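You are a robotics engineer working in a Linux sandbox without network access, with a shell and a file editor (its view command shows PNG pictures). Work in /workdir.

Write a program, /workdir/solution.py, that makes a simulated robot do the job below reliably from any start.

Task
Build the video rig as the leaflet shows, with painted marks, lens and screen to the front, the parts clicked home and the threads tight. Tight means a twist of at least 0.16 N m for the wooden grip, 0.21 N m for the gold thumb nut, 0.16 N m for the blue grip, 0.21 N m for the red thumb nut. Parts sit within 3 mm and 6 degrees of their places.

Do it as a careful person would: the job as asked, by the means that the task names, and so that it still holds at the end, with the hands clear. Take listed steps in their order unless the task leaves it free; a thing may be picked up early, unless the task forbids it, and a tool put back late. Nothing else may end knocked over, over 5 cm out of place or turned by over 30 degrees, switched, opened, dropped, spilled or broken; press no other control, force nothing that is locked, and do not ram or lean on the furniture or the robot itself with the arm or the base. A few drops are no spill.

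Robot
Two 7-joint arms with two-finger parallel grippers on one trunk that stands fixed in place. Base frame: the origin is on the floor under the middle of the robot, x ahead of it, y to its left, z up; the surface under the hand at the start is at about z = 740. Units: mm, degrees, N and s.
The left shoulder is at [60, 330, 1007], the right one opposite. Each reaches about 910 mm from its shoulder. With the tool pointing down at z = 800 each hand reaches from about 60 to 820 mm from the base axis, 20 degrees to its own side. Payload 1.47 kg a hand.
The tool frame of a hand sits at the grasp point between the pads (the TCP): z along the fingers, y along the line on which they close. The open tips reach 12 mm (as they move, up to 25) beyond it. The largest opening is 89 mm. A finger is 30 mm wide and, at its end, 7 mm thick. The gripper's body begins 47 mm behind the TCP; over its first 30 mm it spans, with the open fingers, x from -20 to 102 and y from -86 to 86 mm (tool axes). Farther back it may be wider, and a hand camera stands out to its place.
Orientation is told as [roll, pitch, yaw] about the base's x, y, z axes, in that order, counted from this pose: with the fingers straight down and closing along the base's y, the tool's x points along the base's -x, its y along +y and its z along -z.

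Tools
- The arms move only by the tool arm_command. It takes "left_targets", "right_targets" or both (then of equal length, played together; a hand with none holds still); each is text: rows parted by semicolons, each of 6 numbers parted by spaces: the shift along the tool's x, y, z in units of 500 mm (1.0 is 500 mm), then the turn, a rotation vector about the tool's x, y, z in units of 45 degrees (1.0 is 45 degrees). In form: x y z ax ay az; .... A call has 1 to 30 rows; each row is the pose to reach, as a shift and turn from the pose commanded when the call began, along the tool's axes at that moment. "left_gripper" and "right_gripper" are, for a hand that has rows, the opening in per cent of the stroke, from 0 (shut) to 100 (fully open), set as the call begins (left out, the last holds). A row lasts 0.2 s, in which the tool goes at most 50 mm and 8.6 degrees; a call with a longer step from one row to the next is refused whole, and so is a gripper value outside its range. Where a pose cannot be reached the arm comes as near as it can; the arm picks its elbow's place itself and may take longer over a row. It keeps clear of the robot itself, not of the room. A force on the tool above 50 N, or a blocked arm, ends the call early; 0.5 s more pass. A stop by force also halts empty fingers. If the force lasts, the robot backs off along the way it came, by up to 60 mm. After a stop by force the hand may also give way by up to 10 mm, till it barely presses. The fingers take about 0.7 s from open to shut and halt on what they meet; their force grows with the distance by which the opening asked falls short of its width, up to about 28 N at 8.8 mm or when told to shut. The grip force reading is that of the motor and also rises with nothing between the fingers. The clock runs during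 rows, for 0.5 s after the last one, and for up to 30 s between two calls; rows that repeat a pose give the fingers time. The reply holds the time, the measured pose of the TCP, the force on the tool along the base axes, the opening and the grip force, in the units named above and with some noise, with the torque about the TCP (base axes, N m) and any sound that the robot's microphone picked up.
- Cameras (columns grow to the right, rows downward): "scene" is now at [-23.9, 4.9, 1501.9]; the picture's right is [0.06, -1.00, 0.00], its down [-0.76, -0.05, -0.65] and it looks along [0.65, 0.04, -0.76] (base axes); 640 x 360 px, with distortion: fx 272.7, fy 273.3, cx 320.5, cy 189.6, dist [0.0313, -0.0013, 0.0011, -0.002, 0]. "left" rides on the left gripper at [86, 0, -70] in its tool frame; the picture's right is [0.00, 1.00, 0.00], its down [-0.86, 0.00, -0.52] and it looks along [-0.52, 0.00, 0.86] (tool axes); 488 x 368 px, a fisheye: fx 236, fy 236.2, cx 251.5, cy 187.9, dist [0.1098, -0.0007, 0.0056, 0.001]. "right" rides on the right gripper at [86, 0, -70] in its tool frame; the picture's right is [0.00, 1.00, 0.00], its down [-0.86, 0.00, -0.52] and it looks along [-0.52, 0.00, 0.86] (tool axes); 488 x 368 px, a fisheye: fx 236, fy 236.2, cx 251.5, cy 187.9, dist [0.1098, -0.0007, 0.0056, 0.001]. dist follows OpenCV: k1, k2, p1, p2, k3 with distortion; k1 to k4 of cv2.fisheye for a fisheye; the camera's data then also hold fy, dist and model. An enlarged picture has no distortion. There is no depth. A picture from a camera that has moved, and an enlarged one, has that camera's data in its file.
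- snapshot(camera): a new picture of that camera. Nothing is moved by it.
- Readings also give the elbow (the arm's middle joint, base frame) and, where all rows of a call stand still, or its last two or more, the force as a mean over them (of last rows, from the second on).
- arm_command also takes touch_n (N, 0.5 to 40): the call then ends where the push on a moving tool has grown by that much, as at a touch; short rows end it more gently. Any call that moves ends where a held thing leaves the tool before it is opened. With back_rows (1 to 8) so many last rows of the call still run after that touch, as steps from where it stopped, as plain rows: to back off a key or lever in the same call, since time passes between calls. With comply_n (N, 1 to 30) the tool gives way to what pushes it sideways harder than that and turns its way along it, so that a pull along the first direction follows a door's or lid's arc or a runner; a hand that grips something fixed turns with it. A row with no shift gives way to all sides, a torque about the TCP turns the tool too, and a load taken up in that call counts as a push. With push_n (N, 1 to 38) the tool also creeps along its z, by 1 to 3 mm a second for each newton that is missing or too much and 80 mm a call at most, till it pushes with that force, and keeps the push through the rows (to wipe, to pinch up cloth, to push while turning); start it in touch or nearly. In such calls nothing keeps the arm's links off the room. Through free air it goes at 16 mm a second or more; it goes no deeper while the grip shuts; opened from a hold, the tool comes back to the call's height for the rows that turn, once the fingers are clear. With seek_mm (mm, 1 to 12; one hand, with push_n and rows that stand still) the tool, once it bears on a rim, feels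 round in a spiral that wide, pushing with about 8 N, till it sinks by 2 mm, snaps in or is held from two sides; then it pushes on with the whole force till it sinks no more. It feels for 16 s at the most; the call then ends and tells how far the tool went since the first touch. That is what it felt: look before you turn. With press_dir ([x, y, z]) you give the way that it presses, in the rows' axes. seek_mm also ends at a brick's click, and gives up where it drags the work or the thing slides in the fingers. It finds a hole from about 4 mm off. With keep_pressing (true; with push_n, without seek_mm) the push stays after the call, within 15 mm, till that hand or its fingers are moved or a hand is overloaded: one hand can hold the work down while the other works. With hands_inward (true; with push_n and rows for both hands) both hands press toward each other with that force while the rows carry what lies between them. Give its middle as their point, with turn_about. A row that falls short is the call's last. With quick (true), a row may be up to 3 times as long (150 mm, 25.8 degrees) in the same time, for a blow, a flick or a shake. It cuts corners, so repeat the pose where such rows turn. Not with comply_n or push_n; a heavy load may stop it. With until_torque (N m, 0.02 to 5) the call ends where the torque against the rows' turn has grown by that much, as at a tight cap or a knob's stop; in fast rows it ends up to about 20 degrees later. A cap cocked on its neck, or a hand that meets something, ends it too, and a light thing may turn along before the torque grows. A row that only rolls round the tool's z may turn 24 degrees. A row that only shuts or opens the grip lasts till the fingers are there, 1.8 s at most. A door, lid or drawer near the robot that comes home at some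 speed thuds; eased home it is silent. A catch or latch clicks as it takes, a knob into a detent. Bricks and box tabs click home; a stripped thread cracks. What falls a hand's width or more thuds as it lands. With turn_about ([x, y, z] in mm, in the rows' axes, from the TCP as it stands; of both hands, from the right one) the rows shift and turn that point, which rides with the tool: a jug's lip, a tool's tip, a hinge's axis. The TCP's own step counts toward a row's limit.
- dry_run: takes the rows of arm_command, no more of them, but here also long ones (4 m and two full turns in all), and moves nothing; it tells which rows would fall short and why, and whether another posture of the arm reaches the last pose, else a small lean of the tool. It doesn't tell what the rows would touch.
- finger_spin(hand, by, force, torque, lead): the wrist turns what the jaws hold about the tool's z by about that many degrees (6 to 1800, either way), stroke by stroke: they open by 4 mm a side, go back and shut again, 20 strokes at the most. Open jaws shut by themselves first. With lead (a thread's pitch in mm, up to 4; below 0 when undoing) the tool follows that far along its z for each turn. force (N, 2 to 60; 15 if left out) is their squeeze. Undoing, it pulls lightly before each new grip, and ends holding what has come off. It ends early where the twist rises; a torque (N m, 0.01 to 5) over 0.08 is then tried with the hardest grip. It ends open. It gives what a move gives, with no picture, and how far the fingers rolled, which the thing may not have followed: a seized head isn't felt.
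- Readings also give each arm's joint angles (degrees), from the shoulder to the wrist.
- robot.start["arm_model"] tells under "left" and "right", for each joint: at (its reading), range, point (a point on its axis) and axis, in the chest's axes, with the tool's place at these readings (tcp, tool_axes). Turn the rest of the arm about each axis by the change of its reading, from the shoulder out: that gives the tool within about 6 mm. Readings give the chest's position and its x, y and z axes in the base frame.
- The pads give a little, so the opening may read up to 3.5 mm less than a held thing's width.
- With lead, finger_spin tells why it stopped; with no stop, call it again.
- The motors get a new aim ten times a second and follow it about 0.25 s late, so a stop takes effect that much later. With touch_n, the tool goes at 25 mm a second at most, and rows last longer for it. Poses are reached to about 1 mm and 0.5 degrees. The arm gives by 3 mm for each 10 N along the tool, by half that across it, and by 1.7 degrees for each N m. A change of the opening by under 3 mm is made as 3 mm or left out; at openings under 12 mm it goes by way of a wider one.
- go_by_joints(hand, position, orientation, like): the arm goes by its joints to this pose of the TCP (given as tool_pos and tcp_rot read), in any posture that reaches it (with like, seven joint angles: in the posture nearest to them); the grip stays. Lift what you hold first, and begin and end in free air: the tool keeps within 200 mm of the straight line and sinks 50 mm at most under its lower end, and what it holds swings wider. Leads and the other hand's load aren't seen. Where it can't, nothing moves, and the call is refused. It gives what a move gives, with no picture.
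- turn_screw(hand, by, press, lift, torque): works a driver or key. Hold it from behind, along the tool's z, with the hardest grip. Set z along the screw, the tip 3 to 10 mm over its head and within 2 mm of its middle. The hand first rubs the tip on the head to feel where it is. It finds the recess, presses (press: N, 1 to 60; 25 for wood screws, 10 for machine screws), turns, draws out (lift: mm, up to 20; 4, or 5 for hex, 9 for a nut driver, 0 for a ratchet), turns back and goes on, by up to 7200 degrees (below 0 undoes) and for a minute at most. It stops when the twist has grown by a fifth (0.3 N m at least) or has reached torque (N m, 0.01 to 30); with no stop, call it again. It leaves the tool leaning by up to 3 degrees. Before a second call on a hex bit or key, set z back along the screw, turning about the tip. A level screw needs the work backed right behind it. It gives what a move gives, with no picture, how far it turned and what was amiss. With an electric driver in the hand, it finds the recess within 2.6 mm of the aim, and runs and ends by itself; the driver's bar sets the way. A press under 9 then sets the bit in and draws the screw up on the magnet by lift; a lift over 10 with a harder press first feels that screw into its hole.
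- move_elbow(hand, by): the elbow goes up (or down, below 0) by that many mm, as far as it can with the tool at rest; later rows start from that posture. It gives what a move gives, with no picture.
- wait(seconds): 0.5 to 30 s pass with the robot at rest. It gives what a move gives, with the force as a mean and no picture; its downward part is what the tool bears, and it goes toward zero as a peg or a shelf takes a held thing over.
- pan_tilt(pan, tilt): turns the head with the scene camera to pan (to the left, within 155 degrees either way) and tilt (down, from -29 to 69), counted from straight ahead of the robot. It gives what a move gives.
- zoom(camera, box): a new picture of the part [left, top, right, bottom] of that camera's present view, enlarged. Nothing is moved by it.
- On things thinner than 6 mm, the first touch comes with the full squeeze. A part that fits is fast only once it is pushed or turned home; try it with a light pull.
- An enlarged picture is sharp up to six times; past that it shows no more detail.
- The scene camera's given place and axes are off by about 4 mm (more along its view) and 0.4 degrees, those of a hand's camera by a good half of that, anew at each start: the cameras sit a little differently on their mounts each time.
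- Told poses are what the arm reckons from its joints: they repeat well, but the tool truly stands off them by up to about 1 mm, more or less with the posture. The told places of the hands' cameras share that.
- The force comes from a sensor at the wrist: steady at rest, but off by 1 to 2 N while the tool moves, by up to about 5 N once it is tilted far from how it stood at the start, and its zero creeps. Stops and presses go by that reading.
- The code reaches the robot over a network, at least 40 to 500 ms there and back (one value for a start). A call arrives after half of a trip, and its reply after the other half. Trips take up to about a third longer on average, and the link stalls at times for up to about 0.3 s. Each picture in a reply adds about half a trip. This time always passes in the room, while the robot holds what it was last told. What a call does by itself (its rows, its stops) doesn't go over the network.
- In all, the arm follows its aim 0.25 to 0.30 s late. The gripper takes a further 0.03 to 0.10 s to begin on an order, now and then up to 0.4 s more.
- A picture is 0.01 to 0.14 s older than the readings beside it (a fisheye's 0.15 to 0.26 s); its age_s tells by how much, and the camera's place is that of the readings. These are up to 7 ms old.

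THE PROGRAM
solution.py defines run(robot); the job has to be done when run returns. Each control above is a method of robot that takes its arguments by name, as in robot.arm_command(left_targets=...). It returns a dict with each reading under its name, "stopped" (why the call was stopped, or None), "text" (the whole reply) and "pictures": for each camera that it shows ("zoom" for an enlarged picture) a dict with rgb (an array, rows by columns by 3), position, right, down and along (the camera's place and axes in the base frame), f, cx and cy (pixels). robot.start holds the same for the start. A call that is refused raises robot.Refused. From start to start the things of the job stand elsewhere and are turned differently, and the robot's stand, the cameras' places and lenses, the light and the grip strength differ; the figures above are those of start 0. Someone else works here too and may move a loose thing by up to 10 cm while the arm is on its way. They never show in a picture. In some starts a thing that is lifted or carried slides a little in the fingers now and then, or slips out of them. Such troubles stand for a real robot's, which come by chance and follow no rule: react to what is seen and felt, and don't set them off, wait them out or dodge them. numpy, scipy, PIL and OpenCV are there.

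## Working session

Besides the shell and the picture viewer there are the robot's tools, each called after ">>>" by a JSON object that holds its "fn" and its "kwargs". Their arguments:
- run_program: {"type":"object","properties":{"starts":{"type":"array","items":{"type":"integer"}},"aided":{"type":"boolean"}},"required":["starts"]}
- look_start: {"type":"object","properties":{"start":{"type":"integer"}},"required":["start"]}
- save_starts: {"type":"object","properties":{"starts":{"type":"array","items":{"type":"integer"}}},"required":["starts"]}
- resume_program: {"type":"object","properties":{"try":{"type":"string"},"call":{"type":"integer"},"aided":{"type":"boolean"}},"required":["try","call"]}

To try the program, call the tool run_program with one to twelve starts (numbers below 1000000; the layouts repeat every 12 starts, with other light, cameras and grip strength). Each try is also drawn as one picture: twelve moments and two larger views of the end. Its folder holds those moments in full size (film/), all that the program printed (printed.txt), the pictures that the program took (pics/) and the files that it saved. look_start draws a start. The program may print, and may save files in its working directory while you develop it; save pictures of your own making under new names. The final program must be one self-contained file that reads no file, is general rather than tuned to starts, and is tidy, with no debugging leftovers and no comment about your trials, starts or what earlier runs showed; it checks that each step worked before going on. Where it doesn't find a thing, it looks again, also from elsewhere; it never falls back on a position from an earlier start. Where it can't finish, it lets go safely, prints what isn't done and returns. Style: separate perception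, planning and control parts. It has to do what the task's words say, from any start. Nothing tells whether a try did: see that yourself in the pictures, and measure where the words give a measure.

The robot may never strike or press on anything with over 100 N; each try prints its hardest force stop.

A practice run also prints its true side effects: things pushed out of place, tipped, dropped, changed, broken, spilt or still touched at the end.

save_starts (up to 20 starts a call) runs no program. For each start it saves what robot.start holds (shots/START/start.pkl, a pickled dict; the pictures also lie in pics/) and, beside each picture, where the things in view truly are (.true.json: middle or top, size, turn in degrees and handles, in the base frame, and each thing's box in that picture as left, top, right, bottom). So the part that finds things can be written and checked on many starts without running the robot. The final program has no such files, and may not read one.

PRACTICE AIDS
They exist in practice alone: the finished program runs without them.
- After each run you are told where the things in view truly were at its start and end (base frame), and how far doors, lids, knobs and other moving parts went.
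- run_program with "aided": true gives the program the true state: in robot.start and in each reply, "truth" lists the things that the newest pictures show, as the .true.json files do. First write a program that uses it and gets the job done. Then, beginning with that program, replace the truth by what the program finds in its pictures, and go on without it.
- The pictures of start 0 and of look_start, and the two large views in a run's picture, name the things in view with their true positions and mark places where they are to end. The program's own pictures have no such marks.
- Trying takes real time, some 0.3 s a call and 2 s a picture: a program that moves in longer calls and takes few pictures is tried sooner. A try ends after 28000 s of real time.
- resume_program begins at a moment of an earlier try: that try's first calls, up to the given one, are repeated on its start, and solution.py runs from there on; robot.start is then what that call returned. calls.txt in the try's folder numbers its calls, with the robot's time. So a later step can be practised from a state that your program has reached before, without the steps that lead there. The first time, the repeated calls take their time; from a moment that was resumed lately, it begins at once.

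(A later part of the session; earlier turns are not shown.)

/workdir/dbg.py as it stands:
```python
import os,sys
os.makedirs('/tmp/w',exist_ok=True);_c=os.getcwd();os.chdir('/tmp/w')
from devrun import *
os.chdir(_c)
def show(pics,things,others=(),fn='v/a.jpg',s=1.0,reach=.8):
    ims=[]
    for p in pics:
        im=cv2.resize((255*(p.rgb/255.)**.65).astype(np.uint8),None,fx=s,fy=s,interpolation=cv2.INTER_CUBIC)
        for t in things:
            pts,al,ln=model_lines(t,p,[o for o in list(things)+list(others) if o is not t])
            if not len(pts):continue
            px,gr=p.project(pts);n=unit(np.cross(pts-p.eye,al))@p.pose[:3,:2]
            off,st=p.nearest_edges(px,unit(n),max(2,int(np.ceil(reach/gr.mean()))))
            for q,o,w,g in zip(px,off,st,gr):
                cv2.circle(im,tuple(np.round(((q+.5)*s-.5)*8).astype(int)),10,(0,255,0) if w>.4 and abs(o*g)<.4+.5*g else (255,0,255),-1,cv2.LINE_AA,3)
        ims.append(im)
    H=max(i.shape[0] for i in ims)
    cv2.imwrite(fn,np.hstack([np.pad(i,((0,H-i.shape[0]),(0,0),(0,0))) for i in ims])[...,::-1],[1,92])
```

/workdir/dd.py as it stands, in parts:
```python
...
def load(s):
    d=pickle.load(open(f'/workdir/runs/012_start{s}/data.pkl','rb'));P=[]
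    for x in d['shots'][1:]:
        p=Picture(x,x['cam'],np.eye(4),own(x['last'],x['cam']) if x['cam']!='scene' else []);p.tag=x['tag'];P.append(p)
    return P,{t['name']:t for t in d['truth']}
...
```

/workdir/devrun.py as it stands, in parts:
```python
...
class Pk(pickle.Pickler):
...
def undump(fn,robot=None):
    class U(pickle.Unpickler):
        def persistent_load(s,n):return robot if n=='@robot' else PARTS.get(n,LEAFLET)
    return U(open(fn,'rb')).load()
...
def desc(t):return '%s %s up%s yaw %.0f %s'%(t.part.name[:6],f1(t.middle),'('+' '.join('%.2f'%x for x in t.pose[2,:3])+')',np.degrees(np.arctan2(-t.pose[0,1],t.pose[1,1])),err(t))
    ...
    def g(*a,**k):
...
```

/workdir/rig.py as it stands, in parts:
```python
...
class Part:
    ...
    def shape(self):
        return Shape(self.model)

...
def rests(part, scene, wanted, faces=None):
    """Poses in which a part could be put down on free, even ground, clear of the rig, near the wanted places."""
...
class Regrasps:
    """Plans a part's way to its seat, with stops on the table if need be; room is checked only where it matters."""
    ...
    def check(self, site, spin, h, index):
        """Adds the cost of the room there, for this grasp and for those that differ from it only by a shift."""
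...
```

```bash
cd /workdir && cat src/e_finding.py
```

```text
# ======================================================================================================
# Perception: finding things
# ======================================================================================================

# Brightness, redness and blueness on a log scale; then how much brightness, saturation and hue vary.
COLOURS = {
    "mat": (-0.42, -0.33, -0.14, 0.3, 0.07, 0.05), "wood": (-0.02, 0.17, -0.32, 0.25, 0.07, 0.04),
    "red": (-1.05, 1.3, -0.24, 0.45, 0.33, 0.12), "orange": (-0.54, 0.54, -0.88, 0.35, 0.2, 0.08),
    "yellow": (-0.65, 0.27, -1.35, 0.4, 0.33, 0.09), "gold": (-0.45, 0.22, -1.08, 0.4, 0.25, 0.07),
    "purple": (-0.6, 0.31, 0.66, 0.35, 0.16, 0.07), "blue": (-0.65, -0.58, 0.52, 0.35, 0.15, 0.09),
    "teal": (-0.4, -0.85, 0.0, 0.35, 0.16, 0.06), "lime": (-0.38, -0.33, -0.97, 0.35, 0.25, 0.1),
    "brown": (-0.8, 0.31, -0.35, 0.33, 0.12, 0.05), "black": (-1.35, 0.0, -0.08, 0.35, 0.11, 0.11),
    "grey": (-0.68, -0.04, 0.02, 0.3, 0.05, 0.04), "metal": (-0.2, -0.03, 0.01, 0.45, 0.04, 0.04),
    "steel": (0.15, -0.04, 0.0, 0.33, 0.04, 0.04), "white": (0.08, -0.02, -0.06, 0.3, 0.04, 0.04),
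    "stand": (-0.3, 0.12, -0.33, 0.35, 0.07, 0.07), "screen": (-0.78, -0.3, 0.15, 0.3, 0.1, 0.05), "leds": (-0.07, 0.04, -0.29, 0.35, 0.2, 0.06),
}
TONE_AXES = np.array([[1 / 3, 1, 0], [1 / 3, -1, -1], [1 / 3, 0, 1]], np.float32)
DIRECTIONS = sphere(90)


class Evidence:
    """A picture's colours and edges, less what the known things in it account for."""

    def __init__(self, picture, ground=None, known=()):
        self.picture = picture
        self.tones = self._balanced(cv2.GaussianBlur(picture.rgb.astype(np.float32), (0, 0), 0.7), picture.free)
        self.maps = {None: np.zeros(picture.free.shape, np.int8)}
        mat, wood = self.distance("mat"), self.distance("wood")
        self.wooden, self.stands = wood < 12, np.zeros_like(picture.free)
        if ground is not None:
            on_mat = picture.outline([ground.mat(-2)])
            mat[~picture.outline([ground.mat(2)])], wood[on_mat] = 99, 99
            stands = on_mat & (self.distance("stand") < np.minimum(np.minimum(self.distance("brown"), mat), 8))
            self.stands = cv2.morphologyEx(stands.view(np.uint8), cv2.MORPH_OPEN, np.ones((3, 3))) > 0
            picture.free = picture.free & (cv2.dilate(self.stands.view(np.uint8), np.ones((5, 5))) == 0)
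        self.open = picture.free.copy()
        self.open[[0, -1]] = self.open[:, [0, -1]] = False
        self.novelty = np.minimum(np.minimum(mat, wood), 25).astype(np.float16)     # how unlike the ground
        for thing in known:
            self.claim(thing)

    @staticmethod
    def _balanced(rgb, free):
        """Takes exposure and colour cast out, going by the mat, the table and neutral things."""
        references = np.array([COLOURS[name][:3] for name in ("mat", "wood", "steel")])
        sample, gain = rgb[::7, ::7][free[::7, ::7]], np.full(3, 1 / 130)
        for spread in (0.2, 0.15, 0.1, 0.07):
            misses = (np.log(sample * gain + 0.07) @ TONE_AXES)[:, None] - references
            weights = np.exp(-0.5 * np.sum(misses[..., 1:] ** 2, -1) / spread ** 2)[..., None]
            weights = weights * [[1, 1, 1], [1, 1, 1], [0.02, 0.3, 0.3]]
            gain = gain / np.exp((weights * misses).sum((0, 1)) / (weights.sum((0, 1)) + 10) @ np.linalg.inv(TONE_AXES))
        return (np.log(rgb * gain.astype(np.float32) + 0.07) @ TONE_AXES).astype(np.float16)

    def distance(self, colour, where=...):
        """The squared distance of pixels from a colour, in units of its spread."""
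        *mean, brightness, saturation, hue = COLOURS[colour]
        a, b = unit(mean[1:])
        axes = np.array([[1, 0, 0], [0, a, -b], [0, b, a]]) / [brightness, saturation, hue]
        scaled = (self.tones[where] - np.float32(mean)) @ axes.astype(np.float32)
        return np.einsum("...i,...i", scaled, scaled)

    def likeness(self, colour):
        """From -100 to 100 for each pixel: is it of this colour, and not just the ground?"""
        if colour not in self.maps:
            novelty = self.novelty.astype(np.float32)
            least = np.clip(5 * novelty - 150, -100, -35)       # something else may just stand in front
            self.maps[colour] = np.clip(20 * (np.minimum(novelty, 13) - self.distance(colour)), least, 100).astype(np.int8)
        return self.maps[colour]

    @cached_property
    def edges(self):
        """The nearby edges of each pixel, as a complex number with twice their angle."""
        smooth = self.picture.smooth
        gx, gy = (cv2.Sobel(smooth, cv2.CV_32F, *order, scale=0.25) for order in ((1, 0), (0, 1)))
        doubled = np.dstack([(gy * gy - gx * gx).sum(2), -2 * (gx * gy).sum(2)])
        power = np.linalg.norm(doubled, axis=2)
        grain = cv2.erode(self.wooden.view(np.uint8), np.ones((5, 5)))
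        ridge = (power > 0.6 * cv2.dilate(power, np.ones((3, 3)))) & (grain == 0)
        doubled *= (ridge * np.clip((np.sqrt(power) - 0.25) / 0.7, 0, 1) / (power + 1e-6))[..., None]
        doubled = 2.2 * cv2.GaussianBlur(doubled, (0, 0), 1.8)
        return (doubled / np.maximum(np.linalg.norm(doubled, axis=2, keepdims=True), 1)).view(np.complex64)[..., 0]

    def claim(self, thing):
        """Closes the pixels that show this thing."""
        pixel, grain = self.picture.project(thing.middle)
        if self.picture.inside(pixel, -1.3 * thing.part.shape.radius / grain):
            where = self.picture.outline(thing.bodies, 1.0)
            colours = set(thing.part.shape.colours) - {None} | ({"metal", "black"} if thing.part is LEAFLET else set())
            where[where] = np.min([self.distance(colour, where) for colour in colours], 0) < 16
            self.open &= cv2.morphologyEx(where.view(np.uint8), cv2.MORPH_CLOSE, np.ones((5, 5))) == 0

    def from_above(self, image, xs, ys, z):
        """An image of the picture's size, read at the points of a level grid; zero outside."""
        pixels = self.picture.project(np.dstack([*np.meshgrid(xs, ys, indexing="ij"), np.full((len(xs), len(ys)), z)]))[0]
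        return cv2.remap(image.astype(np.float32), pixels.astype(np.float32), None, cv2.INTER_LINEAR)


@dataclass
class Ground:
    """The table and the mat on it."""
    level: float
    centre: np.ndarray
    axes: np.ndarray
    half: np.ndarray

    def inside_mat(self, points):
        """How far inside the mat's edge the points are."""
        return (self.half - np.abs((points[..., :2] - self.centre) @ self.axes)).min(-1)

    def height(self, points):
        return self.level + MAT_THICKNESS * (self.inside_mat(points) > 0)

    def clearance(self, part, poses):
        """How far above the ground a part is in these poses."""
        points = apply(poses, feet(part))
        return (points[..., 2] - self.height(points)).min(-1)

    def settled(self, part, poses):
        return shifted(poses, np.multiply.outer(-self.clearance(part, poses), Z))

    def mat(self, margin=0.0):
        flat = self.centre + np.array(list(itertools.product((-1, 1), repeat=2))) * (self.half + margin) @ self.axes.T
        return np.c_[flat, np.full(4, self.level + MAT_THICKNESS)]


def find_ground(views, level):
    xs, ys = np.arange(250, 1050, 2.0), np.arange(-800, 800, 2.0)
    votes = sum(view.from_above(np.where(view.distance("mat") < 10, 1, -0.6) * view.open, xs, ys, level + MAT_THICKNESS)
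                for view in views)
    green = cv2.morphologyEx((votes > 0.3).view(np.uint8), cv2.MORPH_OPEN, np.ones((4, 4)))
    count, labels, stats, _ = cv2.connectedComponentsWithStats(cv2.dilate(green, np.ones((15, 15))))
    if count < 2:
        raise Trouble("the mat is not in view")
    i, j = np.nonzero(green * (labels == 1 + stats[1:, cv2.CC_STAT_AREA].argmax()))
    points = np.c_[xs[i], ys[j]]
    axes = rot(cv2.minAreaRect(points.astype(np.float32))[2] * Z)[:2, :2]
    low, high = np.percentile(points @ axes, [0.15, 99.85], axis=0)
    return Ground(level, axes @ (low + high) / 2, axes, (high - low) / 2 + 1)


@lru_cache(None)
def feet(part):
    shape = part.shape
    return np.vstack([shape.vertices[ConvexHull(shape.vertices).vertices][:64], thinned(shape.skin, 50)])


@lru_cache(None)
def looks(part):
    """For each direction of view: points on its faces and lines, their colours and directions, and their weights."""
    shape, table, count = part.shape, [], 72 if part.shape.radius < 100 else 160
    names = list(dict.fromkeys(shape.colours))
    for direction in DIRECTIONS:
        points, piece, area = shape.surface(frame_along(direction), shape.radius / 14, painted=True)
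        index, lengths = shape.visible_edges(shape.middle + (400 + shape.radius) * direction, 250)
        faces, lines = (np.random.default_rng(0).choice(n, count, replace=n < count) for n in (len(points), len(index)))
        along = shape.edge_along[index]
        lengths = lengths * np.linalg.norm(np.cross(along, direction), axis=1)
        table.append((np.vstack([points[faces], shape.edge_points[index][lines]]),
                      [names.index(shape.colours[i]) for i in piece[faces]], along[lines],
                      area * len(points) / count, lengths[lines] * len(index) / count))
    points, colours, along, areas, lengths = (np.array(column) for column in zip(*table))
    return points.astype(np.float32), names, colours, along.astype(np.float32), areas, lengths


def agreement(part, poses, views):
    """For each pose: the area (mm2) and the length of lines (mm) that agree with the views, and those in view."""
    points, names, colours, along, areas, lengths = looks(part)
    count, sums = colours.shape[1], np.zeros((4, len(poses)))
    for view in views:
        picture = view.picture
        pixel, grain = picture.project(apply(poses, part.shape.middle[None])[:, 0])
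        near = np.nonzero(picture.inside(pixel, -(part.shape.radius / grain)[:, None]))[0]
        if not len(near):
            continue
        local = (inv(picture.pose) @ poses[near]).astype(np.float32)
        middle = apply(local, part.shape.middle[None])[:, 0]
        k = np.argmin(np.einsum("nij,ni->nj", local[:, :3, :3], middle) @ DIRECTIONS.T, axis=1)
        q = apply(local, points[k])
        scale = picture.f / np.maximum(q[..., 2], 5)
        u, v = (np.clip(q[..., i] * scale + picture.centre[i] + 0.5, 0, picture.size[i] - 1).astype(int) for i in (0, 1))
        at = v * picture.size[0] + u
        shown = view.open.take(at)
        alike = np.zeros((len(near), count))
        for index, name in enumerate(names):
            own = colours[k] == index
            alike[own] = view.likeness(name).take(at[:, :count][own]) / 100
        flat = local[:, :2, :3] - (middle[:, :2] / middle[:, 2:])[..., None].astype(np.float32) * local[:, 2:3, :3]
        heading = np.ascontiguousarray(along[k] @ flat.swapaxes(1, 2)).view(np.complex64)[..., 0] + np.float32(1e-6)
        lined = (view.edges.take(at[:, count:]) * heading.conj() / heading).real
        faces = shown[:, :count] * areas[k, None] * np.not_equal(names, None)[colours[k]]
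        lines = shown[:, count:] * lengths[k]
        sums[:, near] += [(faces * alike).sum(1), (lines * lined).sum(1), faces.sum(1), lines.sum(1)]
    return sums


def nearest_face(part, poses):
    """The part's own direction that would point down if it lay as it can, and how far the poses lean from that."""
    downs = np.vstack([part.spins[:, :3, :3] @ down for down, _ in part.faces])
    leans = angle(-poses[..., 2, None, :3], downs)
    return downs[leans.argmin(-1)], leans.min(-1)


def merits(part, poses, views, ground):
    """How well poses explain the views, less a toll for floating, sinking and leaning."""
    area, length, _, lines = agreement(part, poses, views)
    merit = area / (0.2 * part.shape.radius + 2)
    merit += np.abs(merit) * (np.clip(length / (lines + 1), 0, 1) - 0.6) + length - 0.1 * lines
    lift = ground.clearance(part, poses)
    toll = np.minimum(0.02 * np.maximum(lift, -3 * lift - 3), 0.2 + 0.004 * np.abs(lift))
    toll += np.minimum(0.006 * nearest_face(part, poses)[1], 0.15) + 0.05 * (poses[:, 2, 2] < 0.9)
    return merit - np.abs(merit) * toll


def likely_places(part, views, ground, height, region, count):
    """The middles of the patches of the part's colours, supposing that they are this high above the mat."""
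    xs, ys = (np.arange(low, high, 4.0) for low, high in region)
    colours, uses = np.unique(looks(part)[2], return_counts=True)
    names = [looks(part)[1][c] for c in colours[uses > 0.15 * uses.sum()]]
    votes, cover = 0, 0.5
    for view in views:
        z = ground.level + MAT_THICKNESS + height
        alike = np.max([view.likeness(name) for name in names], 0).clip(0) * view.open
        votes, cover = votes + view.from_above(alike, xs, ys, z), cover + view.from_above(view.open, xs, ys, z)
    blur = max(np.median(part.shape.high - part.shape.low), min(part.shape.radius, 60)) / 12
    votes = (votes / cover) ** 1.5
    votes = cv2.GaussianBlur(votes, (0, 0), blur) - 0.8 * cv2.GaussianBlur(votes, (0, 0), 2.5 * blur)
    i, j = np.nonzero((votes == cv2.dilate(votes, np.ones((7, 7)))) & (votes > max(8, 0.12 * votes.max())))
    return [(xs[i[k]], ys[j[k]], 0) for k in np.argsort(-votes[i, j])[:count]]


def tried_poses(part, views, ground, place, down, scatter):
    """(merit, pose) pairs from trying a way to lie at every turn, round a place."""
    shape, count = part.shape, 12 * int(16 + 0.4 * part.shape.radius)
    R = rot(np.outer(np.arange(count) * 360 / count, Z)) @ rot(aligning(down, -Z))
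    anchors = shape.middle + np.random.default_rng(0).normal(0, 1.5 + scatter * (shape.high - shape.low), (count, 3))
    poses = ground.settled(part, pose(place - np.einsum("nij,nj->ni", R, anchors), R))
    merit = merits(part, poses, views, ground).reshape(12, -1)
    return list(zip(merit.max(1), poses.reshape(12, -1, 4, 4)[np.arange(12), merit.argmax(1)]))


def rough_poses(part, views, ground, region):
    """The same for every way to lie and every likely place in the region."""
    shape, places, rated = part.shape, {}, []
    for down, _ in part.faces:
        height = 12 * round(((shape.vertices - shape.middle) @ down).max() / 12)
        if height not in places:
            places[height] = likely_places(part, views, ground, height, region, 6)
        for place in places[height]:
            rated += tried_poses(part, views, ground, place, down, 0.12)
    return rated


def grid_poses(part, views, ground, region, step, yaws):
    """(merit, pose) pairs from trying an upright thing all over a region."""
    grid = np.array(list(itertools.product(*(np.arange(low, high + 1, step) for low, high in region), [0], yaws)))
    poses = ground.settled(part, pose(grid[:, :3], rot(np.outer(grid[:, 3], Z))))
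    merit = merits(part, poses, views, ground)
    return [(merit[i], poses[i]) for i in np.argsort(-merit)[:200]]


def polished(part, rated, views, ground, seeds=30, keep=4):
    """The few poses that explain the views best, bred from the rated ones."""
    random, shape, brood = np.random.default_rng(0), part.shape, 36
    reach = min(1, 60 / shape.radius)
    scale = np.r_[1.5 + 0.04 * (shape.high - shape.low), reach * np.array([0, 0, 8] if part.fixed else [7, 7, 8])]
    best = distinct(part, rated, seeds, 22)

    def moved(parents, steps):
        parents = np.broadcast_to(parents, steps.shape[:-1] + (4, 4)).reshape(-1, 4, 4)
        steps = steps.reshape(-1, 6)
        poses = turned(parents @ pose(steps[:, :3]), steps[:, 3:], apply(parents, shape.middle[None])[:, 0])
        lift = ground.clearance(part, poses)
        poses = shifted(poses, np.outer(np.where(part.fixed | (lift < 3), -lift, -1), Z))
        return poses, merits(part, poses, views, ground)

    for size in (1, 1, 0.8, 0.7, 0.6, 0.45, 0.35, 0.25) if best else ():
        parents = np.array([T for _, T in best])
        steps = random.normal(0, size, (len(best), brood, 6)) * scale
        steps[:, ::3, 3:5] = 0
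        poses, merit = moved(parents[:, None], steps)
        order = np.argsort(-merit.reshape(-1, brood), axis=1)
        blends, blend_merit = moved(parents, np.take_along_axis(steps, order[:, :5, None], 1).mean(1))
        first = order[:, 0] + brood * np.arange(len(best))
        families = zip(best, zip(merit[first], poses[first]), zip(blend_merit, blends))
        best = distinct(part, [max(family, key=lambda pair: pair[0]) for family in families], int(keep + 0.7 * seeds * size ** 2), 15)
    return [T for merit, T in best[:keep] if merit > 0.6 * best[0][0]]


def distinct(part, rated, most, degrees):
    """The best of (merit, pose) pairs, leaving out those that lie near a better one."""
    kept, centred = [], pose(part.shape.middle)
    for merit, T in sorted(rated, key=lambda pair: -pair[0]):
        if kept:
            apart, turn = gap(np.array([K for _, K in kept])[:, None] @ part.spins @ centred, T @ centred)
            if ((apart < 4 + 0.15 * part.shape.radius) & (turn < degrees)).any():
                continue
        kept.append((merit, T))
        if len(kept) == most:
            break
    return kept


def mark_shown(thing, views, others=()):
    """From -1 to 1: do the views show the part's mark where this pose has it? 0 if none of them would."""
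    if thing.part.mark is None:
        return 0.0
    limits, colour, share = thing.part.mark
    grid = np.array(list(itertools.product(*(np.linspace(a[0], a[-1], 12 if len(a) > 1 else 1) for a in limits))))
    points = apply(thing.pose, grid)
    normal = thing.pose[:3, :3] @ thing.part.mark_normal
    total, weight = 0.0, 0.5
    for view in views:
        picture = view.picture
        seen = picture.shows(points) & (angle(picture.eye - points[0], normal) < 72)
        seen[seen] = unhidden(points[seen] + 0.3 * normal, picture.eye, [thing, *others])
        if seen.mean() > 0.3:
            pixels, grain = picture.project(points[seen])
            where = tuple(np.round(pixels).astype(int).T[::-1])
            body = max(set(thing.part.shape.colours) - {None, colour}, key=thing.part.shape.colours.count)
            if share > 0.5:
                found = np.mean(view.distance(colour, where) < view.distance(body, where)) / share
            else:
                tones = view.tones[where].astype(float)
                found = np.mean(np.linalg.norm(tones - np.median(tones, 0), axis=1) > 0.22) / share
            trust = seen.mean() * np.cos(np.radians(angle(picture.eye - points[0], normal))) / grain.mean()
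            total, weight = total + trust * np.clip(3 * found - 1, -1, 1), weight + trust
    return total / weight


def refine(thing, pictures, ground, others, spread=1.0, reaches=(3, 2, 1.3, 0.8)):
    """Fits a loose thing to the pictures; if it then lies about flat on even ground, it is made to lie flat."""
    part = thing.part
    turn = spread * min(8, 300 / part.shape.radius)
    guess = Guess([thing], [4 * spread, 4 * spread, 2.5 * spread, turn, turn, turn])
    if not part.fixed:
        fit_edges([guess], pictures, others, reaches)
    down, leaning = nearest_face(part, guess.pose)
    flat = ground.settled(part, turned(guess.pose, aligning(guess.pose[:3, :3] @ down, -Z), guess.things[0].middle))
    under = apply(flat, feet(part))
    even = np.ptp(ground.height(under)) == 0
    if part.fixed or even and np.abs(under - apply(guess.pose, feet(part)))[:, 2].max() < 2.2 and leaning < 5:
        guess = Guess([Thing(part, flat)], [3 * spread, 3 * spread, 0.5, 0.2, 0.2, turn])
        fit_edges([guess], pictures, others, reaches if part.fixed else reaches[-2:])
    return guess


@dataclass(eq=False)
class Sighting:
    thing: Thing
    merit: float
    quality: float      # near 1 if colours and lines agree throughout
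    area: float         # how much of its colours was in view


def overlaps(thing, others):
    """Whether a thing would take up the room of another."""
    points = thinned(thing.skin, 150)
    return any(np.mean(other.part.shape.distance(apply(inv(other.pose), points)) < -2) > 0.1 for other in others
               if np.linalg.norm(other.middle - thing.middle) < other.part.shape.radius + thing.part.shape.radius)


def best_sighting(part, poses, views, ground, known):
    sightings = []
    for T in poses:
        near = [view for view in views if view.picture.shows(thinned(Thing(part, T).skin, 20)).any()]
        guess = refine(Thing(part, T), [view.picture for view in near], ground, known, 1.5, (5, 4, 3, 2, 1.3, 0.8))
        if not overlaps(guess.things[0], known):
            area, _, faces, _ = agreement(part, guess.pose[None], near)[:, 0]
            merit = merits(part, guess.pose[None], near, ground)[0] + guess.seen * (guess.support - 0.4)
            merit += 0.15 * abs(merit) * mark_shown(guess.things[0], near, known)
            sightings.append(Sighting(guess.things[0], merit, 0.6 * guess.support + 0.4 * area / max(faces, 1.0), area))
    return max((s for s in sightings if s.quality > 0.35), key=lambda s: s.merit, default=None)


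def find(part, views, ground, known, region):
    """The best sighting of a loose part in the region, or None."""
    return best_sighting(part, polished(part, rough_poses(part, views, ground, region), views, ground), views, ground, known)


def reconsider(thing, views, ground, known):
    """The best sighting of a part where this one lies, among all the ways in which it could lie there."""
    part = thing.part
    views = [view for view in views if view.picture.shows(thinned(thing.skin, 20)).any()]
    rated = [pair for down in [down for down, _ in part.faces] + list(sphere(12))
             for pair in tried_poses(part, views, ground, thing.middle, down, 0.04)]
    return best_sighting(part, [thing.pose] + polished(part, rated, views, ground, 70, 7), views, ground, known)


def find_upright(part, views, ground, known, region):
    """The same for a big thing that stands upright and faces the robot."""
    rated = grid_poses(part, views, ground, region, 14, range(-30, 31, 10))
    return best_sighting(part, polished(part, rated, views, ground), views, ground, known)


def find_all(parts, views, ground, known, region):
    """Finds several parts, the surest first, so that none is mistaken for another one of its colour."""
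    found, sightings, fresh = [], dict.fromkeys(parts), set()
    while sightings:
        best = max(filter(None, sightings.values()), key=lambda s: s.quality + 0.15 * np.log(max(s.merit, 1)), default=None)
        doubtful = [part for part in sightings if part not in fresh]
        if best is not None:
            area, _, faces, _ = agreement(best.thing.part, best.thing.pose[None], views)[:, 0]
            changed = abs(area - best.area) > 0.1 * faces or best.quality < 0.55
            doubtful = [part for part in doubtful if part is best.thing.part and changed]
        for part in doubtful:
            sightings[part] = find(part, views, ground, [*known, *found], region)
        fresh.update(doubtful)
        if doubtful:
            continue
        if best is None:
            break
        del sightings[best.thing.part]
        fresh.clear()
        best = reconsider(best.thing, views, ground, [*known, *found]) or best
        found.append(best.thing)
        for view in views:
            view.claim(best.thing)
    return found


def find_clutter(views, ground, known, region, pitch=3.0):
    """Points on the stands, and on any unknown thing: where no view shows the ground and some show something else."""
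    xs, ys = (np.arange(low, high, pitch) for low, high in region)
    grid = np.dstack(np.meshgrid(xs, ys, indexing="ij"))
    floor, stands, strangers, points = ground.height(grid), True, True, []
    for height in (5, 10, 15, 23, 33, 45, 59, 75):
        counts = 0
        for view in views:
            layers = np.dstack([view.open & (view.novelty <= 16), view.open & (view.novelty > 16), view.stands])
            on_table, on_mat = (view.from_above(layers, xs, ys, ground.level + height + extra) for extra in (0, MAT_THICKNESS))
            counts = counts + (np.where((floor > ground.level)[..., None], on_mat, on_table) > 0.6)
        bare, strange, wooden = np.moveaxis(counts, 2, 0)
        stands = stands & (bare == 0) & (wooden > 0) & (height < 16) & (ground.inside_mat(grid) > 3)
        stands &= cv2.blur(stands.astype(np.float32), (3, 3)) > 0.3
        strangers = strangers & (bare == 0) & (strange > 1)
        strangers = cv2.morphologyEx(strangers.view(np.uint8), cv2.MORPH_OPEN, np.ones((5, 5))) > 0
        points.append(np.c_[grid[stands | strangers], floor[stands | strangers] + height])
    points = np.vstack(points)
    for thing in known:
        points = points[thing.part.shape.distance(apply(inv(thing.pose), points)) > 3]
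    return points


def around(point, radius):
    return (point[0] - radius, point[0] + radius), (point[1] - radius, point[1] + radius)


def plate_in(picture, ground, rough):
    """The base plate's pose as this one picture has it, or None."""
    guesses = []
    rated = grid_poses(PLATE, [Evidence(picture)], ground, around(rough.pose[:3, 3], 24), 2, rotvec(rough.pose[:3, :3])[2:])
    for _, T in distinct(PLATE, rated, 1, 10) + rated[10:50:20]:
        guesses.append(Guess([Thing(PLATE, T)], [8, 8, 8, 0.7, 0.7, 2]))
        fit_edges(guesses[-1:], [picture], reaches=(6, 5, 4, 3, 2, 1.3, 1, 0.8), sway=0.01)
    best = max(guesses, key=lambda guess: guess.support * guess.seen)
    return best.pose if best.support > 0.6 and best.seen > 900 else None


def calibrate(sightings, level):
    """From (picture, plate pose in it) pairs: the plate's pose, and how each camera really sits on its mount."""
    cameras = ("scene",) + HANDS
    first = sightings[-1][1]

    def unpack(x):
        plate = pose((*(first[:2, 3] + x[:2]), level + MAT_THICKNESS + x[2]), rot(x[3] * Z))
        return plate, {c: pose(m[:3], rot(m[3:])) for c, m in zip(cameras, x[4:].reshape(3, 6))}

    def misses(x):
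        plate, mounts = unpack(x)
        result = [x / [50, 50, 2, 200, 4, 4, 8, 0.4, 0.4, 0.4, *[2.5, 2.5, 5, 0.25, 0.25, 0.25] * 2]]
        for picture, seen in sightings:
            a, b = inv(picture.pose) @ seen, inv(picture.told @ mounts[picture.camera]) @ plate
            ray = unit(a[:3, 3])
            miss = np.r_[(a - b)[:3, 3] @ frame_along(ray), rotvec(a[:3, :3] @ b[:3, :3].T) @ frame_along(ray)]
            result.append(miss / ([0.2, 0.2, 2, 0.25, 0.25, 0.05] if picture.camera == "scene" else [0.4, 0.4, 0.6, 0.15, 0.15, 0.12]))
        return np.concatenate(result)

    start = np.r_[0, 0, 0, rotvec(first[:3, :3])[2], np.zeros(18)]
    return unpack(least_squares(misses, start, loss="soft_l1", f_scale=2).x)
```

```bash
cd /workdir && ls runs | tr '\n' ' '; echo; grep -c "touch_n=14" runs/01[3-9]*/log.txt | tr '\n' ' '; echo; grep -H "left the tool" runs/*/log.txt | cut -c1-150; echo; grep -h -o "(row [0-9]*: [^)]*" runs/*/log.txt | sed 's/row [0-9]*//' | sort | uniq -c | sort -rn | head; grep -h "inhand" runs/01[3-9]*/log.txt | awk '{gsub(/[()]/,""); d=sqrt($8*$8+$9*$9+$10*$10); if (d>3 || $12>4 || $12<-4) print}' | cut -c1-100 | head -30
```

```text
002_start1 003_start0 004_start0 005_start0 005_start1 005_start10 005_start11 005_start2 005_start3 005_start4 005_start5 005_start6 005_start7 005_start8 005_start9 006_start5 007_start2 008_start0 009_start0 010_start0 011_start0 012_start12 012_start13 012_start14 012_start15 012_start16 012_start17 012_start18 012_start19 012_start20 012_start21 012_start22 012_start23 013_start15 014_start15 015_start15 016_start15 017_start15 018_start12 018_start13 018_start14 018_start16 019_start12 019_start13 019_start14 019_start16 
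runs/013_start15/log.txt:16 runs/014_start15/log.txt:1 runs/015_start15/log.txt:1 runs/016_start15/log.txt:0 runs/017_start15/log.txt:2 runs/018_start12/log.txt:43 runs/018_start13/log.txt:35 runs/018_start14/log.txt:0 runs/018_start16/log.txt:25 runs/019_start12/log.txt:11 runs/019_start13/log.txt:12 runs/019_start14/log.txt:16 runs/019_start16/log.txt:16 
runs/013_start15/log.txt:303    l r3  (438.9 255.2 863.9) (0.1 0.4 -179.8) F (0.4 0.1 -0.1) w 67.6 stopped in row 3 (left hand): the held thing left t
runs/018_start16/log.txt:424    r r30  (333.3 100.9 940.6) (-12.4 -26.4 -153.3) F (1.8 -0.1 -0.8)  w 54.1 heard: thud stopped in row 9 (right hand): t
runs/019_start16/log.txt:144    l r19  (486.7 29.3 917.4) (0.0 0.0 90.1) F (0.0 0.0 0.2)  w 30.0 stopped in row 10 (left hand): the held thing left th

     12 (: the arm would meet the other arm; sho
      6 (: joint 1 at its end (1 is at the shoul
      3 (: the arm would meet the robot's body; 
      1 (: the arm is stretched; short by 7.0 mm 
      1 (: the arm is stretched; short by 16.0 mm
319  inhand sup 0.85 seen 2307 d -0.4 -0.4 11.3 0.2 0.1 -0.3 doubt 0.3 0.2 0.3 0.1 0.1 0.1 err-0.7 -
540  inhand sup 0.82 seen 2333 d -0.1 -0.5 13.0 1.3 0.2 -0.2 doubt 0.3 0.2 0.3 0.1 0.1 0.1 err-0.6 -
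103  inhand sup 0.83 seen 2257 d -0.4 -0.1 6.3 -0.0 0.3 -0.1 doubt 0.3 0.2 0.3 0.1 0.2 0.1 err-0.7 -
70  inhand sup 0.76 seen 2906 d -0.1 -1.1 6.7 2.4 0.3 0.2 doubt 0.3 0.3 0.3 0.1 0.3 0.0 err0.5 0.1 -
374  inhand sup 1.00 seen 93 d -1.9 -0.3 1.6 0.1 -6.6 -0.1 doubt 1.0 0.3 1.1 0.7 0.9 0.7 err-1.2 -0.
401  inhand sup 1.00 seen 76 d -2.2 -0.1 1.6 0.2 -5.1 -0.2 doubt 1.3 0.3 1.0 0.7 5.6 0.7 err-1.5 -0.
416  inhand sup 1.00 seen 91 d -2.2 -0.1 1.1 0.0 -6.8 -0.0 doubt 1.0 0.3 1.1 0.7 0.9 0.7 err-1.6 0.3
437  inhand sup 1.00 seen 93 d -2.2 0.0 1.3 -0.0 -6.7 -0.0 doubt 1.0 0.3 1.1 0.7 0.9 0.7 err-1.4 0.3
247  inhand sup 0.97 seen 155 d -0.3 0.0 -0.2 0.0 -4.3 0.1 doubt 0.5 0.3 0.5 0.7 0.7 0.7 err0.7 0.7 
330  inhand sup 1.00 seen 91 d -2.2 0.3 0.8 -0.1 -8.0 -0.0 doubt 1.1 0.3 1.1 0.7 0.9 0.7 err-1.5 -0.
333  inhand sup 0.99 seen 94 d -4.4 0.4 4.6 -0.1 3.5 -0.1 doubt 1.1 0.3 1.0 0.7 1.0 0.7 err-2.5 -0.9
70  inhand sup 0.78 seen 2921 d 0.4 1.3 4.1 -2.0 0.2 0.1 doubt 0.3 0.3 0.3 0.1 0.3 0.0 err0.9 -0.2 1
315  inhand sup 0.70 seen 547 d -1.5 0.3 3.8 -0.0 0.1 -0.0 doubt 0.5 0.3 0.4 0.2 0.2 0.3 err-0.9 -1.
70  inhand sup 0.64 seen 2981 d -1.4 -1.2 8.4 2.1 0.7 -0.5 doubt 0.3 0.3 0.3 0.1 0.3 0.0 err-0.8 -0.
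380  inhand sup 0.97 seen 234 d 0.1 -0.3 3.1 0.2 1.5 -0.1 doubt 0.4 0.3 0.5 0.5 0.4 0.4 
70  inhand sup 0.78 seen 3000 d 0.2 1.7 7.4 -2.7 0.2 0.2 doubt 0.3 0.3 0.3 0.0 0.3 0.0 err0.3 -0.4 1
466  inhand sup 0.77 seen 274 d 1.5 0.3 5.0 0.2 3.3 0.6 doubt 0.5 0.3 0.5 0.7 0.2 0.4 err2.8 0.3 -0.
485  inhand sup 0.55 seen 259 d -22.3 -0.2 -3.6 -0.3 -36.2 -0.1 doubt 0.6 0.3 0.7 0.6 0.5 0.7 err-0.
491  inhand sup 0.45 seen 337 d -6.1 -0.8 -13.9 0.7 -33.7 0.9 doubt 0.6 0.3 0.6 0.7 0.3 0.3 err0.0 -
510  inhand sup 0.98 seen 353 d -2.6 0.3 1.8 -0.4 0.2 -0.1 doubt 0.5 0.3 0.5 0.5 0.2 0.5 err1.2 -0.8
525  inhand sup 0.71 seen 483 d 11.5 -0.9 -2.5 0.9 24.8 -0.0 doubt 0.5 0.3 0.4 0.3 0.3 0.7 err1.4 2.
```

```bash
cd /workdir && ls runs/004_start0/pics | head -40; ls v | head -80 | tr '\n' ' '; df -h /workdir | tail -1; du -sh runs
```

```text
000_left.json
000_left.png
000_right.json
000_right.png
000_scene.json
000_scene.png
003_zoom.json
003_zoom.png
004_zoom.json
004_zoom.png
006_zoom.json
006_zoom.png
007_zoom.json
007_zoom.png
010_left.json
010_left.png
a.jpg a.png b.png c.png c12.png c13.png c14.png c15.png c16.png c17.png c18.png c19.png c20.png c21.png c22.png c23.png f12.png f13.png f14.png f15.png f16.png f17.png f18.png f19.png f20.png f21.png f22.png f23.png found12.pkl found13.pkl found14.pkl found15.pkl found16.pkl found17.pkl found18.pkl found19.pkl found20.pkl found21.pkl found22.pkl found23.pkl ground12.pkl ground13.pkl ground14.pkl ground15.pkl ground16.pkl ground17.pkl ground18.pkl ground19.pkl ground20.pkl ground21.pkl ground22.pkl ground23.pkl m0.png m1.png mounts12.pkl mounts13.pkl mounts14.pkl mounts15.pkl mounts16.pkl mounts17.pkl mounts18.pkl mounts19.pkl mounts20.pkl mounts21.pkl mounts22.pkl mounts23.pkl o1.txt o2.txt /dev/vda        252G  3.6G   78G   5% /
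1.9G	runs
```

```bash
cd /workdir && python3 -c "
import cv2,numpy as np
ims=[cv2.imread('runs/004_start0/pics/%s_zoom.png'%n) for n in ('003','004','006','007')]
print([i.shape for i in ims])
H=max(i.shape[0] for i in ims);W=max(i.shape[1] for i in ims)
ims=[np.pad(i,((0,H-i.shape[0]),(0,W-i.shape[1]),(0,0))) for i in ims]
cv2.imwrite('v/a.jpg',np.vstack([np.hstack(ims[:2]),np.hstack(ims[2:])]),[1,92])"
```

```text
[(488, 488, 3), (488, 488, 3), (488, 488, 3), (488, 488, 3)]
```

View /workdir/v/a.jpg

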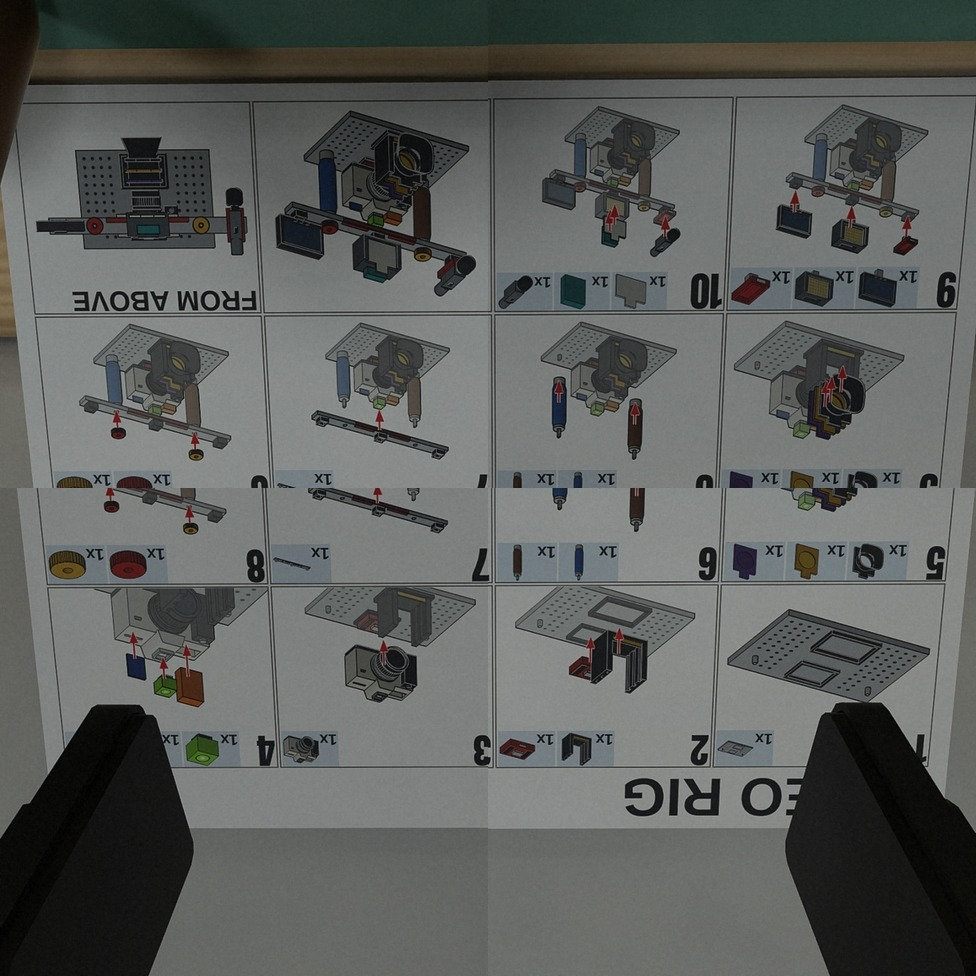

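```bash
cd /workdir && grep -H -E "joint 1 at|robot's body|stretched" runs/01[3-9]*/log.txt | sed 's/runs.//;s/.log.txt//;s/hand out of reach, approached as far as the arm can//' | cut -c1-190; grep -h "meet the other arm" runs/019_start16/calls.txt | head -2 | cut -c1-600; head -c 700 runs/019_start16/calls.txt; cat dkin.py; python3 -c "
import pickle
d=pickle.load(open('shots/12/start.pkl','rb')) if __import__('os').path.exists('shots/12/start.pkl') else None
print(d and d['arm_model']['right'])"; ls shots
```

```text
018_start13:370    r r8 touch_n=4 (542.3 234.9 825.4) (0.3 45.0 -89.6) F (-0.9 0.0 1.7)  w 12.7 right : row 1 (row 1: joint 1 at its end (1 is at the shoul
018_start13:376    r r8 touch_n=4 (540.8 235.2 825.0) (-0.4 45.0 -90.5) F (-0.8 0.3 1.4)  w 12.7 right : row 1 (row 1: joint 1 at its end (1 is at the shoul
018_start13:382    r r8 touch_n=4 (540.7 235.3 824.8) (0.3 45.0 -90.1) F (-0.8 -0.2 1.4)  w 12.7 right : row 1 (row 1: joint 1 at its end (1 is at the shoul
018_start13:388    r r8 touch_n=4 (540.6 236.2 824.6) (0.4 45.1 -90.1) F (-0.6 0.2 1.2)  w 12.7 right : row 1 (row 1: joint 1 at its end (1 is at the shoul
018_start13:394    r r8 touch_n=4 (541.8 235.2 825.5) (0.1 44.9 -90.5) F (-0.3 0.3 1.6)  w 12.7 right : row 1 (row 1: joint 1 at its end (1 is at the shoul
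018_start13:400    r r8 touch_n=4 (539.9 236.0 823.8) (0.0 45.3 -89.9) F (-0.4 0.1 1.5)  w 12.7 right : row 2 (row 2: joint 1 at its end (1 is at the shoul
018_start13:639    l r8  (187.5 88.2 1385.3) (-5.9 -0.1 90.1) F (0.8 0.2 0.0)  w 16.0 left : row 8 (row 8: the arm is stretched; short by 7.0 mm 
018_start13:640    l r10  (166.7 124.9 1397.0) (-5.8 0.0 90.1) F (0.7 -0.2 0.2)  w 16.0 left : row 4 (row 4: the arm is stretched; short by 16.0 mm
018_start16:395    r r4  (112.8 -4.5 1121.1) (-22.3 27.7 136.5) F (0.1 0.3 1.4)  w 36.0 right : row 1 (row 1: the arm would meet the robot's body; 
018_start16:396    r r4  (112.9 -4.4 1121.1) (-22.2 27.7 136.4) F (0.1 0.3 1.4)  w 36.0 right : row 1 (row 1: the arm would meet the robot's body; 
018_start16:397    r r3  (112.9 -4.4 1121.1) (-22.2 27.7 136.4) F (0.1 0.3 1.5)  w 36.0 right : row 1 (row 1: the arm would meet the robot's body; 
1 3.9 s go_by_joints
2 7.8 s go_by_joints
3 9.2 s pan_tilt
4 9.5 s snapshot
5 10.1 s zoom
6 10.7 s zoom
7 11.2 s zoom
8 11.8 s zoom
9 12.4 s zoom
10 13.0 s zoom
11 16.1 s go_by_joints
12 16.5 s zoom
13 17.1 s zoom
14 19.0 s go_by_joints
15 19.4 s zoom
16 20.0 s zoom
17 22.8 s go_by_joints
18 25.1 s go_by_joints
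19 25.5 s zoom
20 26.1 s zoom
21 28.0 s go_by_joints
22 28.4 s zoom
23 28.9 s zoom
24 31.9 s go_by_joints
25 39.2 s zoom
26 43.5 s go_by_joints
27 45.8 s arm_command
28 46.2 s zoom
29 48.1 s arm_command
30 51.8 s go_by_joints
31 53.3 s arm_command
32 53.7 s zoom
33 55.4 s arm_command
34 58.0 s go_by_joints
35 59.5 s arm_command
36 59.9 s zoom
37 61.7 s arm_command
38 64.4 s go_by_joinimport numpy as np
def Rz(a):
    a=np.asarray(a,float);c,s=np.cos(a),np.sin(a);R=np.zeros(a.shape+(3,3));R[...,0,0]=c;R[...,1,1]=c;R[...,0,1]=-s;R[...,1,0]=s;R[...,2,2]=1;return R
def Ry(a):
    a=np.asarray(a,float);c,s=np.cos(a),np.sin(a);R=np.zeros(a.shape+(3,3));R[...,0,0]=c;R[...,2,2]=c;R[...,0,2]=s;R[...,2,0]=-s;R[...,1,1]=1;return R
U=np.array([52.5,0,293]);F=np.array([-77.5,0,342.5]);H=np.array([-76,0,246.8]);T0=np.diag([-1.,-1,1])
LO=np.radians([-175,-116,-175,-3,-175,-95,-175]);HI=np.radians([175,118,175,181,175,178,175])
def S(h):return np.array([60,330 if h=='left' else -330,1007.])
def SG(h):return np.array([-1,1,-1,1,-1,1,-1.]) if h=='left' else np.ones(7)
def fk(h,q):
    q=np.radians(q)*SG(h);R3=Rz(q[0])@Ry(q[1])@Rz(q[2]);E=S(h)+R3@U;R4=R3@Ry(q[3]);W=E+R4@F;R6=R4@Rz(q[4])@Ry(q[5]);return W+R6@H,R6@Rz(q[6])@T0,E,W
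def ik(h,p,R):
    q7=np.radians(np.arange(-172,173,2.));R6=R@T0@Rz(-q7);v=p-R6@H-S(h);L1,L2=np.linalg.norm(U),np.linalg.norm(F)
    c=((v*v).sum(1)-L1*L1-L2*L2)/(2*L1*L2);ok=abs(c)<1;q7,R6,v,c=q7[ok],R6[ok],v[ok],c[ok]
    q4=np.arctan2(52.5,293)+np.arctan2(77.5,342.5)+np.arccos(c);v4=Ry(-q4)@U+F;v6=np.einsum('nji,nj->ni',R6,v);out=[]
    k=v4[:,2]/np.hypot(v6[:,0],v6[:,2]);ok=abs(k)<1
    for s in(1,-1):
        q6=np.arctan2(-v6[:,0],v6[:,2])+s*np.arccos(np.clip(k,-1,1));q5=np.arctan2(v4[:,1],v4[:,0])-np.arctan2(v6[:,1],np.cos(q6)*v6[:,0]+np.sin(q6)*v6[:,2])
        R3=R6@Ry(-q6)@Rz(-q5)@Ry(-q4)
        for t in(1,-1):
            q2=t*np.arccos(np.clip(R3[:,2,2],-1,1));q1=np.arctan2(t*R3[:,1,2],t*R3[:,0,2]);q3=np.arctan2(t*R3[:,2,1],-t*R3[:,2,0])
            out.append(np.c_[q1,q2,q3,q4,q5,q6,q7,R3@U][ok])
    o=np.vstack(out);q=(o[:,:7]+np.pi)%(2*np.pi)-np.pi;ok=((q>LO+.05)&(q<HI-.05)).all(1)
    return np.degrees(q[ok])*SG(h),o[ok,7:]+S(h)
def best(h,p,R):
    q,E=ik(h,p,R)
    if not len(q):return None
    sg=1 if h=='left' else -1
    c=-(E[:,2]-1007)-0.35*sg*E[:,1]+0.5*abs(q[:,4])+0.3*abs(q[:,2])+0.3*abs(q[:,0]-30)
    return q[np.argmin(c)]
if __name__=='__main__':
    np.set_printoptions(precision=1,suppress=True,linewidth=150)
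    print(fk('left',[27.0, -6.7, 1.7, 116.2, 0.2, 70.5, -151.4]),fk('right',[76.5, -39.0, -42.9, 121.5, -25.4, 89.1, -139.0]))
    R0=np.diag([-1.,1,-1])
    for h,p in(('left',[447.9, 117.1, 1015.9]),('right',[397.2, -237.8, 1077.4]),('left',[735,125,890]),('right',[735,-65,890])):
        q=best(h,np.array(p),R0);print(q,q is not None and fk(h,q)[0])
None
0
1
10
11
2
3
4
5
6
7
8
9
```

```bash
cd /workdir && cat > t1.py <<'E'
from dbg import *
b,n=undump('runs/019_start12/ck_11.pkl');sc=b.scene;part=KIT[11]
print(desc(sc.loose[part]),[t.part.name[:5] for t in sc.rig.values()])
R=Regrasps(sc.loose[part],sc);g=R.grasps
print(len(g),'src',np.isfinite(R.costs[0]).sum((0,2)),'seat',np.isfinite(R.costs[1]).sum((0,2)))
for site in (0,1):
  for s,h,i in np.argwhere(np.isfinite(R.costs[site])):
    if (site,s,h,i) not in R.checked:R.check(site,s,h,i)
  print(site,np.isfinite(R.costs[site]).sum((0,2)))
  print(sorted({(int(h),float(g.width[i]),int(g.centre[i][1])) for s,h,i in np.argwhere(np.isfinite(R.costs[site]))}))
print(sorted({(float(w),int(c[1])) for w,c in zip(g.width,g.centre)}))
print(len(rests(part,sc,[410*X])))
E
python3 t1.py
```

```text
top ba (319.4 375.3 752.1) up(0.00 -0.00 1.00) yaw -0  ['base ', 'filte', 'purpl', 'yello', 'lens ', 'woode', 'blue ']
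1150 src [51 61] seat [164 170]
0 [47 57]
[(0, 22.0, -161), (0, 22.0, 0), (0, 22.0, 4), (0, 22.0, 161), (1, 22.0, -161), (1, 22.0, -5), (1, 22.0, -4), (1, 22.0, -3), (1, 22.0, -2), (1, 22.0, 0), (1, 22.0, 4), (1, 28.0, -48), (1, 28.0, -34), (1, 28.0, 1)]
1 [164 163]
[(0, 22.0, -161), (0, 22.0, -4), (0, 22.0, -2), (0, 22.0, 0), (0, 22.0, 2), (0, 22.0, 3), (0, 22.0, 4), (0, 22.0, 5), (0, 22.0, 161), (0, 28.0, -59), (0, 28.0, -58), (0, 28.0, -56), (0, 28.0, -48), (0, 28.0, -36), (0, 28.0, -33), (0, 28.0, -30), (0, 28.0, -2), (0, 28.0, -1), (0, 28.0, 0), (0, 28.0, 1), (0, 28.0, 2), (0, 28.0, 3), (0, 28.0, 7), (0, 28.0, 30), (0, 28.0, 34), (0, 28.0, 48), (0, 28.0, 52), (0, 28.0, 56), (0, 28.0, 57), (0, 28.0, 58), (0, 28.0, 59), (0, 28.0, 63), (0, 28.0, 71), (0, 28.0, 92), (1, 22.0, -161), (1, 22.0, -5), (1, 22.0, -4), (1, 22.0, -3), (1, 22.0, -2), (1, 22.0, 0), (1, 22.0, 2), (1, 22.0, 4), (1, 22.0, 161), (1, 28.0, -68), (1, 28.0, -63), (1, 28.0, -59), (1, 28.0, -58), (1, 28.0, -57), (1, 28.0, -56), (1, 28.0, -55), (1, 28.0, -52), (1, 28.0, -48), (1, 28.0, -44), (1, 28.0, -43), (1, 28.0, -36), (1, 28.0, -34), (1, 28.0, -31), (1, 28.0, -4), (1, 28.0, -3), (1, 28.0, -2), (1, 28.0, 0), (1, 28.0, 1), (1, 28.0, 2), (1, 28.0, 6), (1, 28.0, 30), (1, 28.0, 32), (1, 28.0, 33), (1, 28.0, 36), (1, 28.0, 44), (1, 28.0, 48), (1, 28.0, 52), (1, 28.0, 58), (1, 28.0, 59), (1, 28.0, 62)]
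[(9.6, -117), (9.6, -102), (9.6, -99), (9.6, -92), (9.6, -90), (9.6, -88), (9.6, -81), (9.6, -77), (9.6, -75), (9.6, -71), (9.6, -70), (9.6, -69), (9.6, -68), (9.6, -67), (9.6, -66), (9.6, -63), (9.6, -62), (9.6, -60), (9.6, -59), (9.6, -58), (9.6, -54), (9.6, -49), (9.6, -44), (9.6, -35), (9.6, -33), (9.6, -32), (9.6, -31), (9.6, -30), (9.6, -29), (9.6, -26), (9.6, -25), (9.6, -24), (9.6, 24), (9.6, 25), (9.6, 26), (9.6, 29), (9.6, 30), (9.6, 31), (9.6, 32), (9.6, 33), (9.6, 34), (9.6, 35), (9.6, 44), (9.6, 49), (9.6, 54), (9.6, 58), (9.6, 59), (9.6, 60), (9.6, 62), (9.6, 63), (9.6, 66), (9.6, 67), (9.6, 68), (9.6, 69), (9.6, 70), (9.6, 71), (9.6, 75), (9.6, 77), (9.6, 81), (9.6, 88), (9.6, 90), (9.6, 92), (9.6, 99), (9.6, 102), (9.6, 117), (22.0, -161), (22.0, -5), (22.0, -4), (22.0, -3), (22.0, -2), (22.0, 0), (22.0, 2), (22.0, 3), (22.0, 4), (22.0, 5), (22.0, 161), (22.5, -165), (22.5, -161), (22.5, -8), (22.5, -7), (22.5, -6), (22.5, -5), (22.5, -4), (22.5, -3), (22.5, -2), (22.5, -1), (22.5, 0), (22.5, 1), (22.5, 2), (22.5, 3), (22.5, 4), (22.5, 5), (22.5, 6), (22.5, 7), (22.5, 8), (22.5, 161), (22.5, 165), (28.0, -126), (28.0, -106), (28.0, -99), (28.0, -98), (28.0, -87), (28.0, -79), (28.0, -76), (28.0, -68), (28.0, -63), (28.0, -61), (28.0, -59), (28.0, -58), (28.0, -57), (28.0, -56), (28.0, -55), (28.0, -54), (28.0, -52), (28.0, -49), (28.0, -48), (28.0, -44), (28.0, -43), (28.0, -42), (28.0, -38), (28.0, -36), (28.0, -34), (28.0, -33), (28.0, -31), (28.0, -30), (28.0, -27), (28.0, -4), (28.0, -3), (28.0, -2), (28.0, -1), (28.0, 0), (28.0, 1), (28.0, 2), (28.0, 3), (28.0, 6), (28.0, 7), (28.0, 30), (28.0, 32), (28.0, 33), (28.0, 34), (28.0, 36), (28.0, 38), (28.0, 43), (28.0, 44), (28.0, 46), (28.0, 48), (28.0, 49), (28.0, 52), (28.0, 54), (28.0, 56), (28.0, 57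), (28.0, 58), (28.0, 59), (28.0, 61), (28.0, 62), (28.0, 63), (28.0, 69), (28.0, 71), (28.0, 84), (28.0, 92), (28.0, 126)]
8
```

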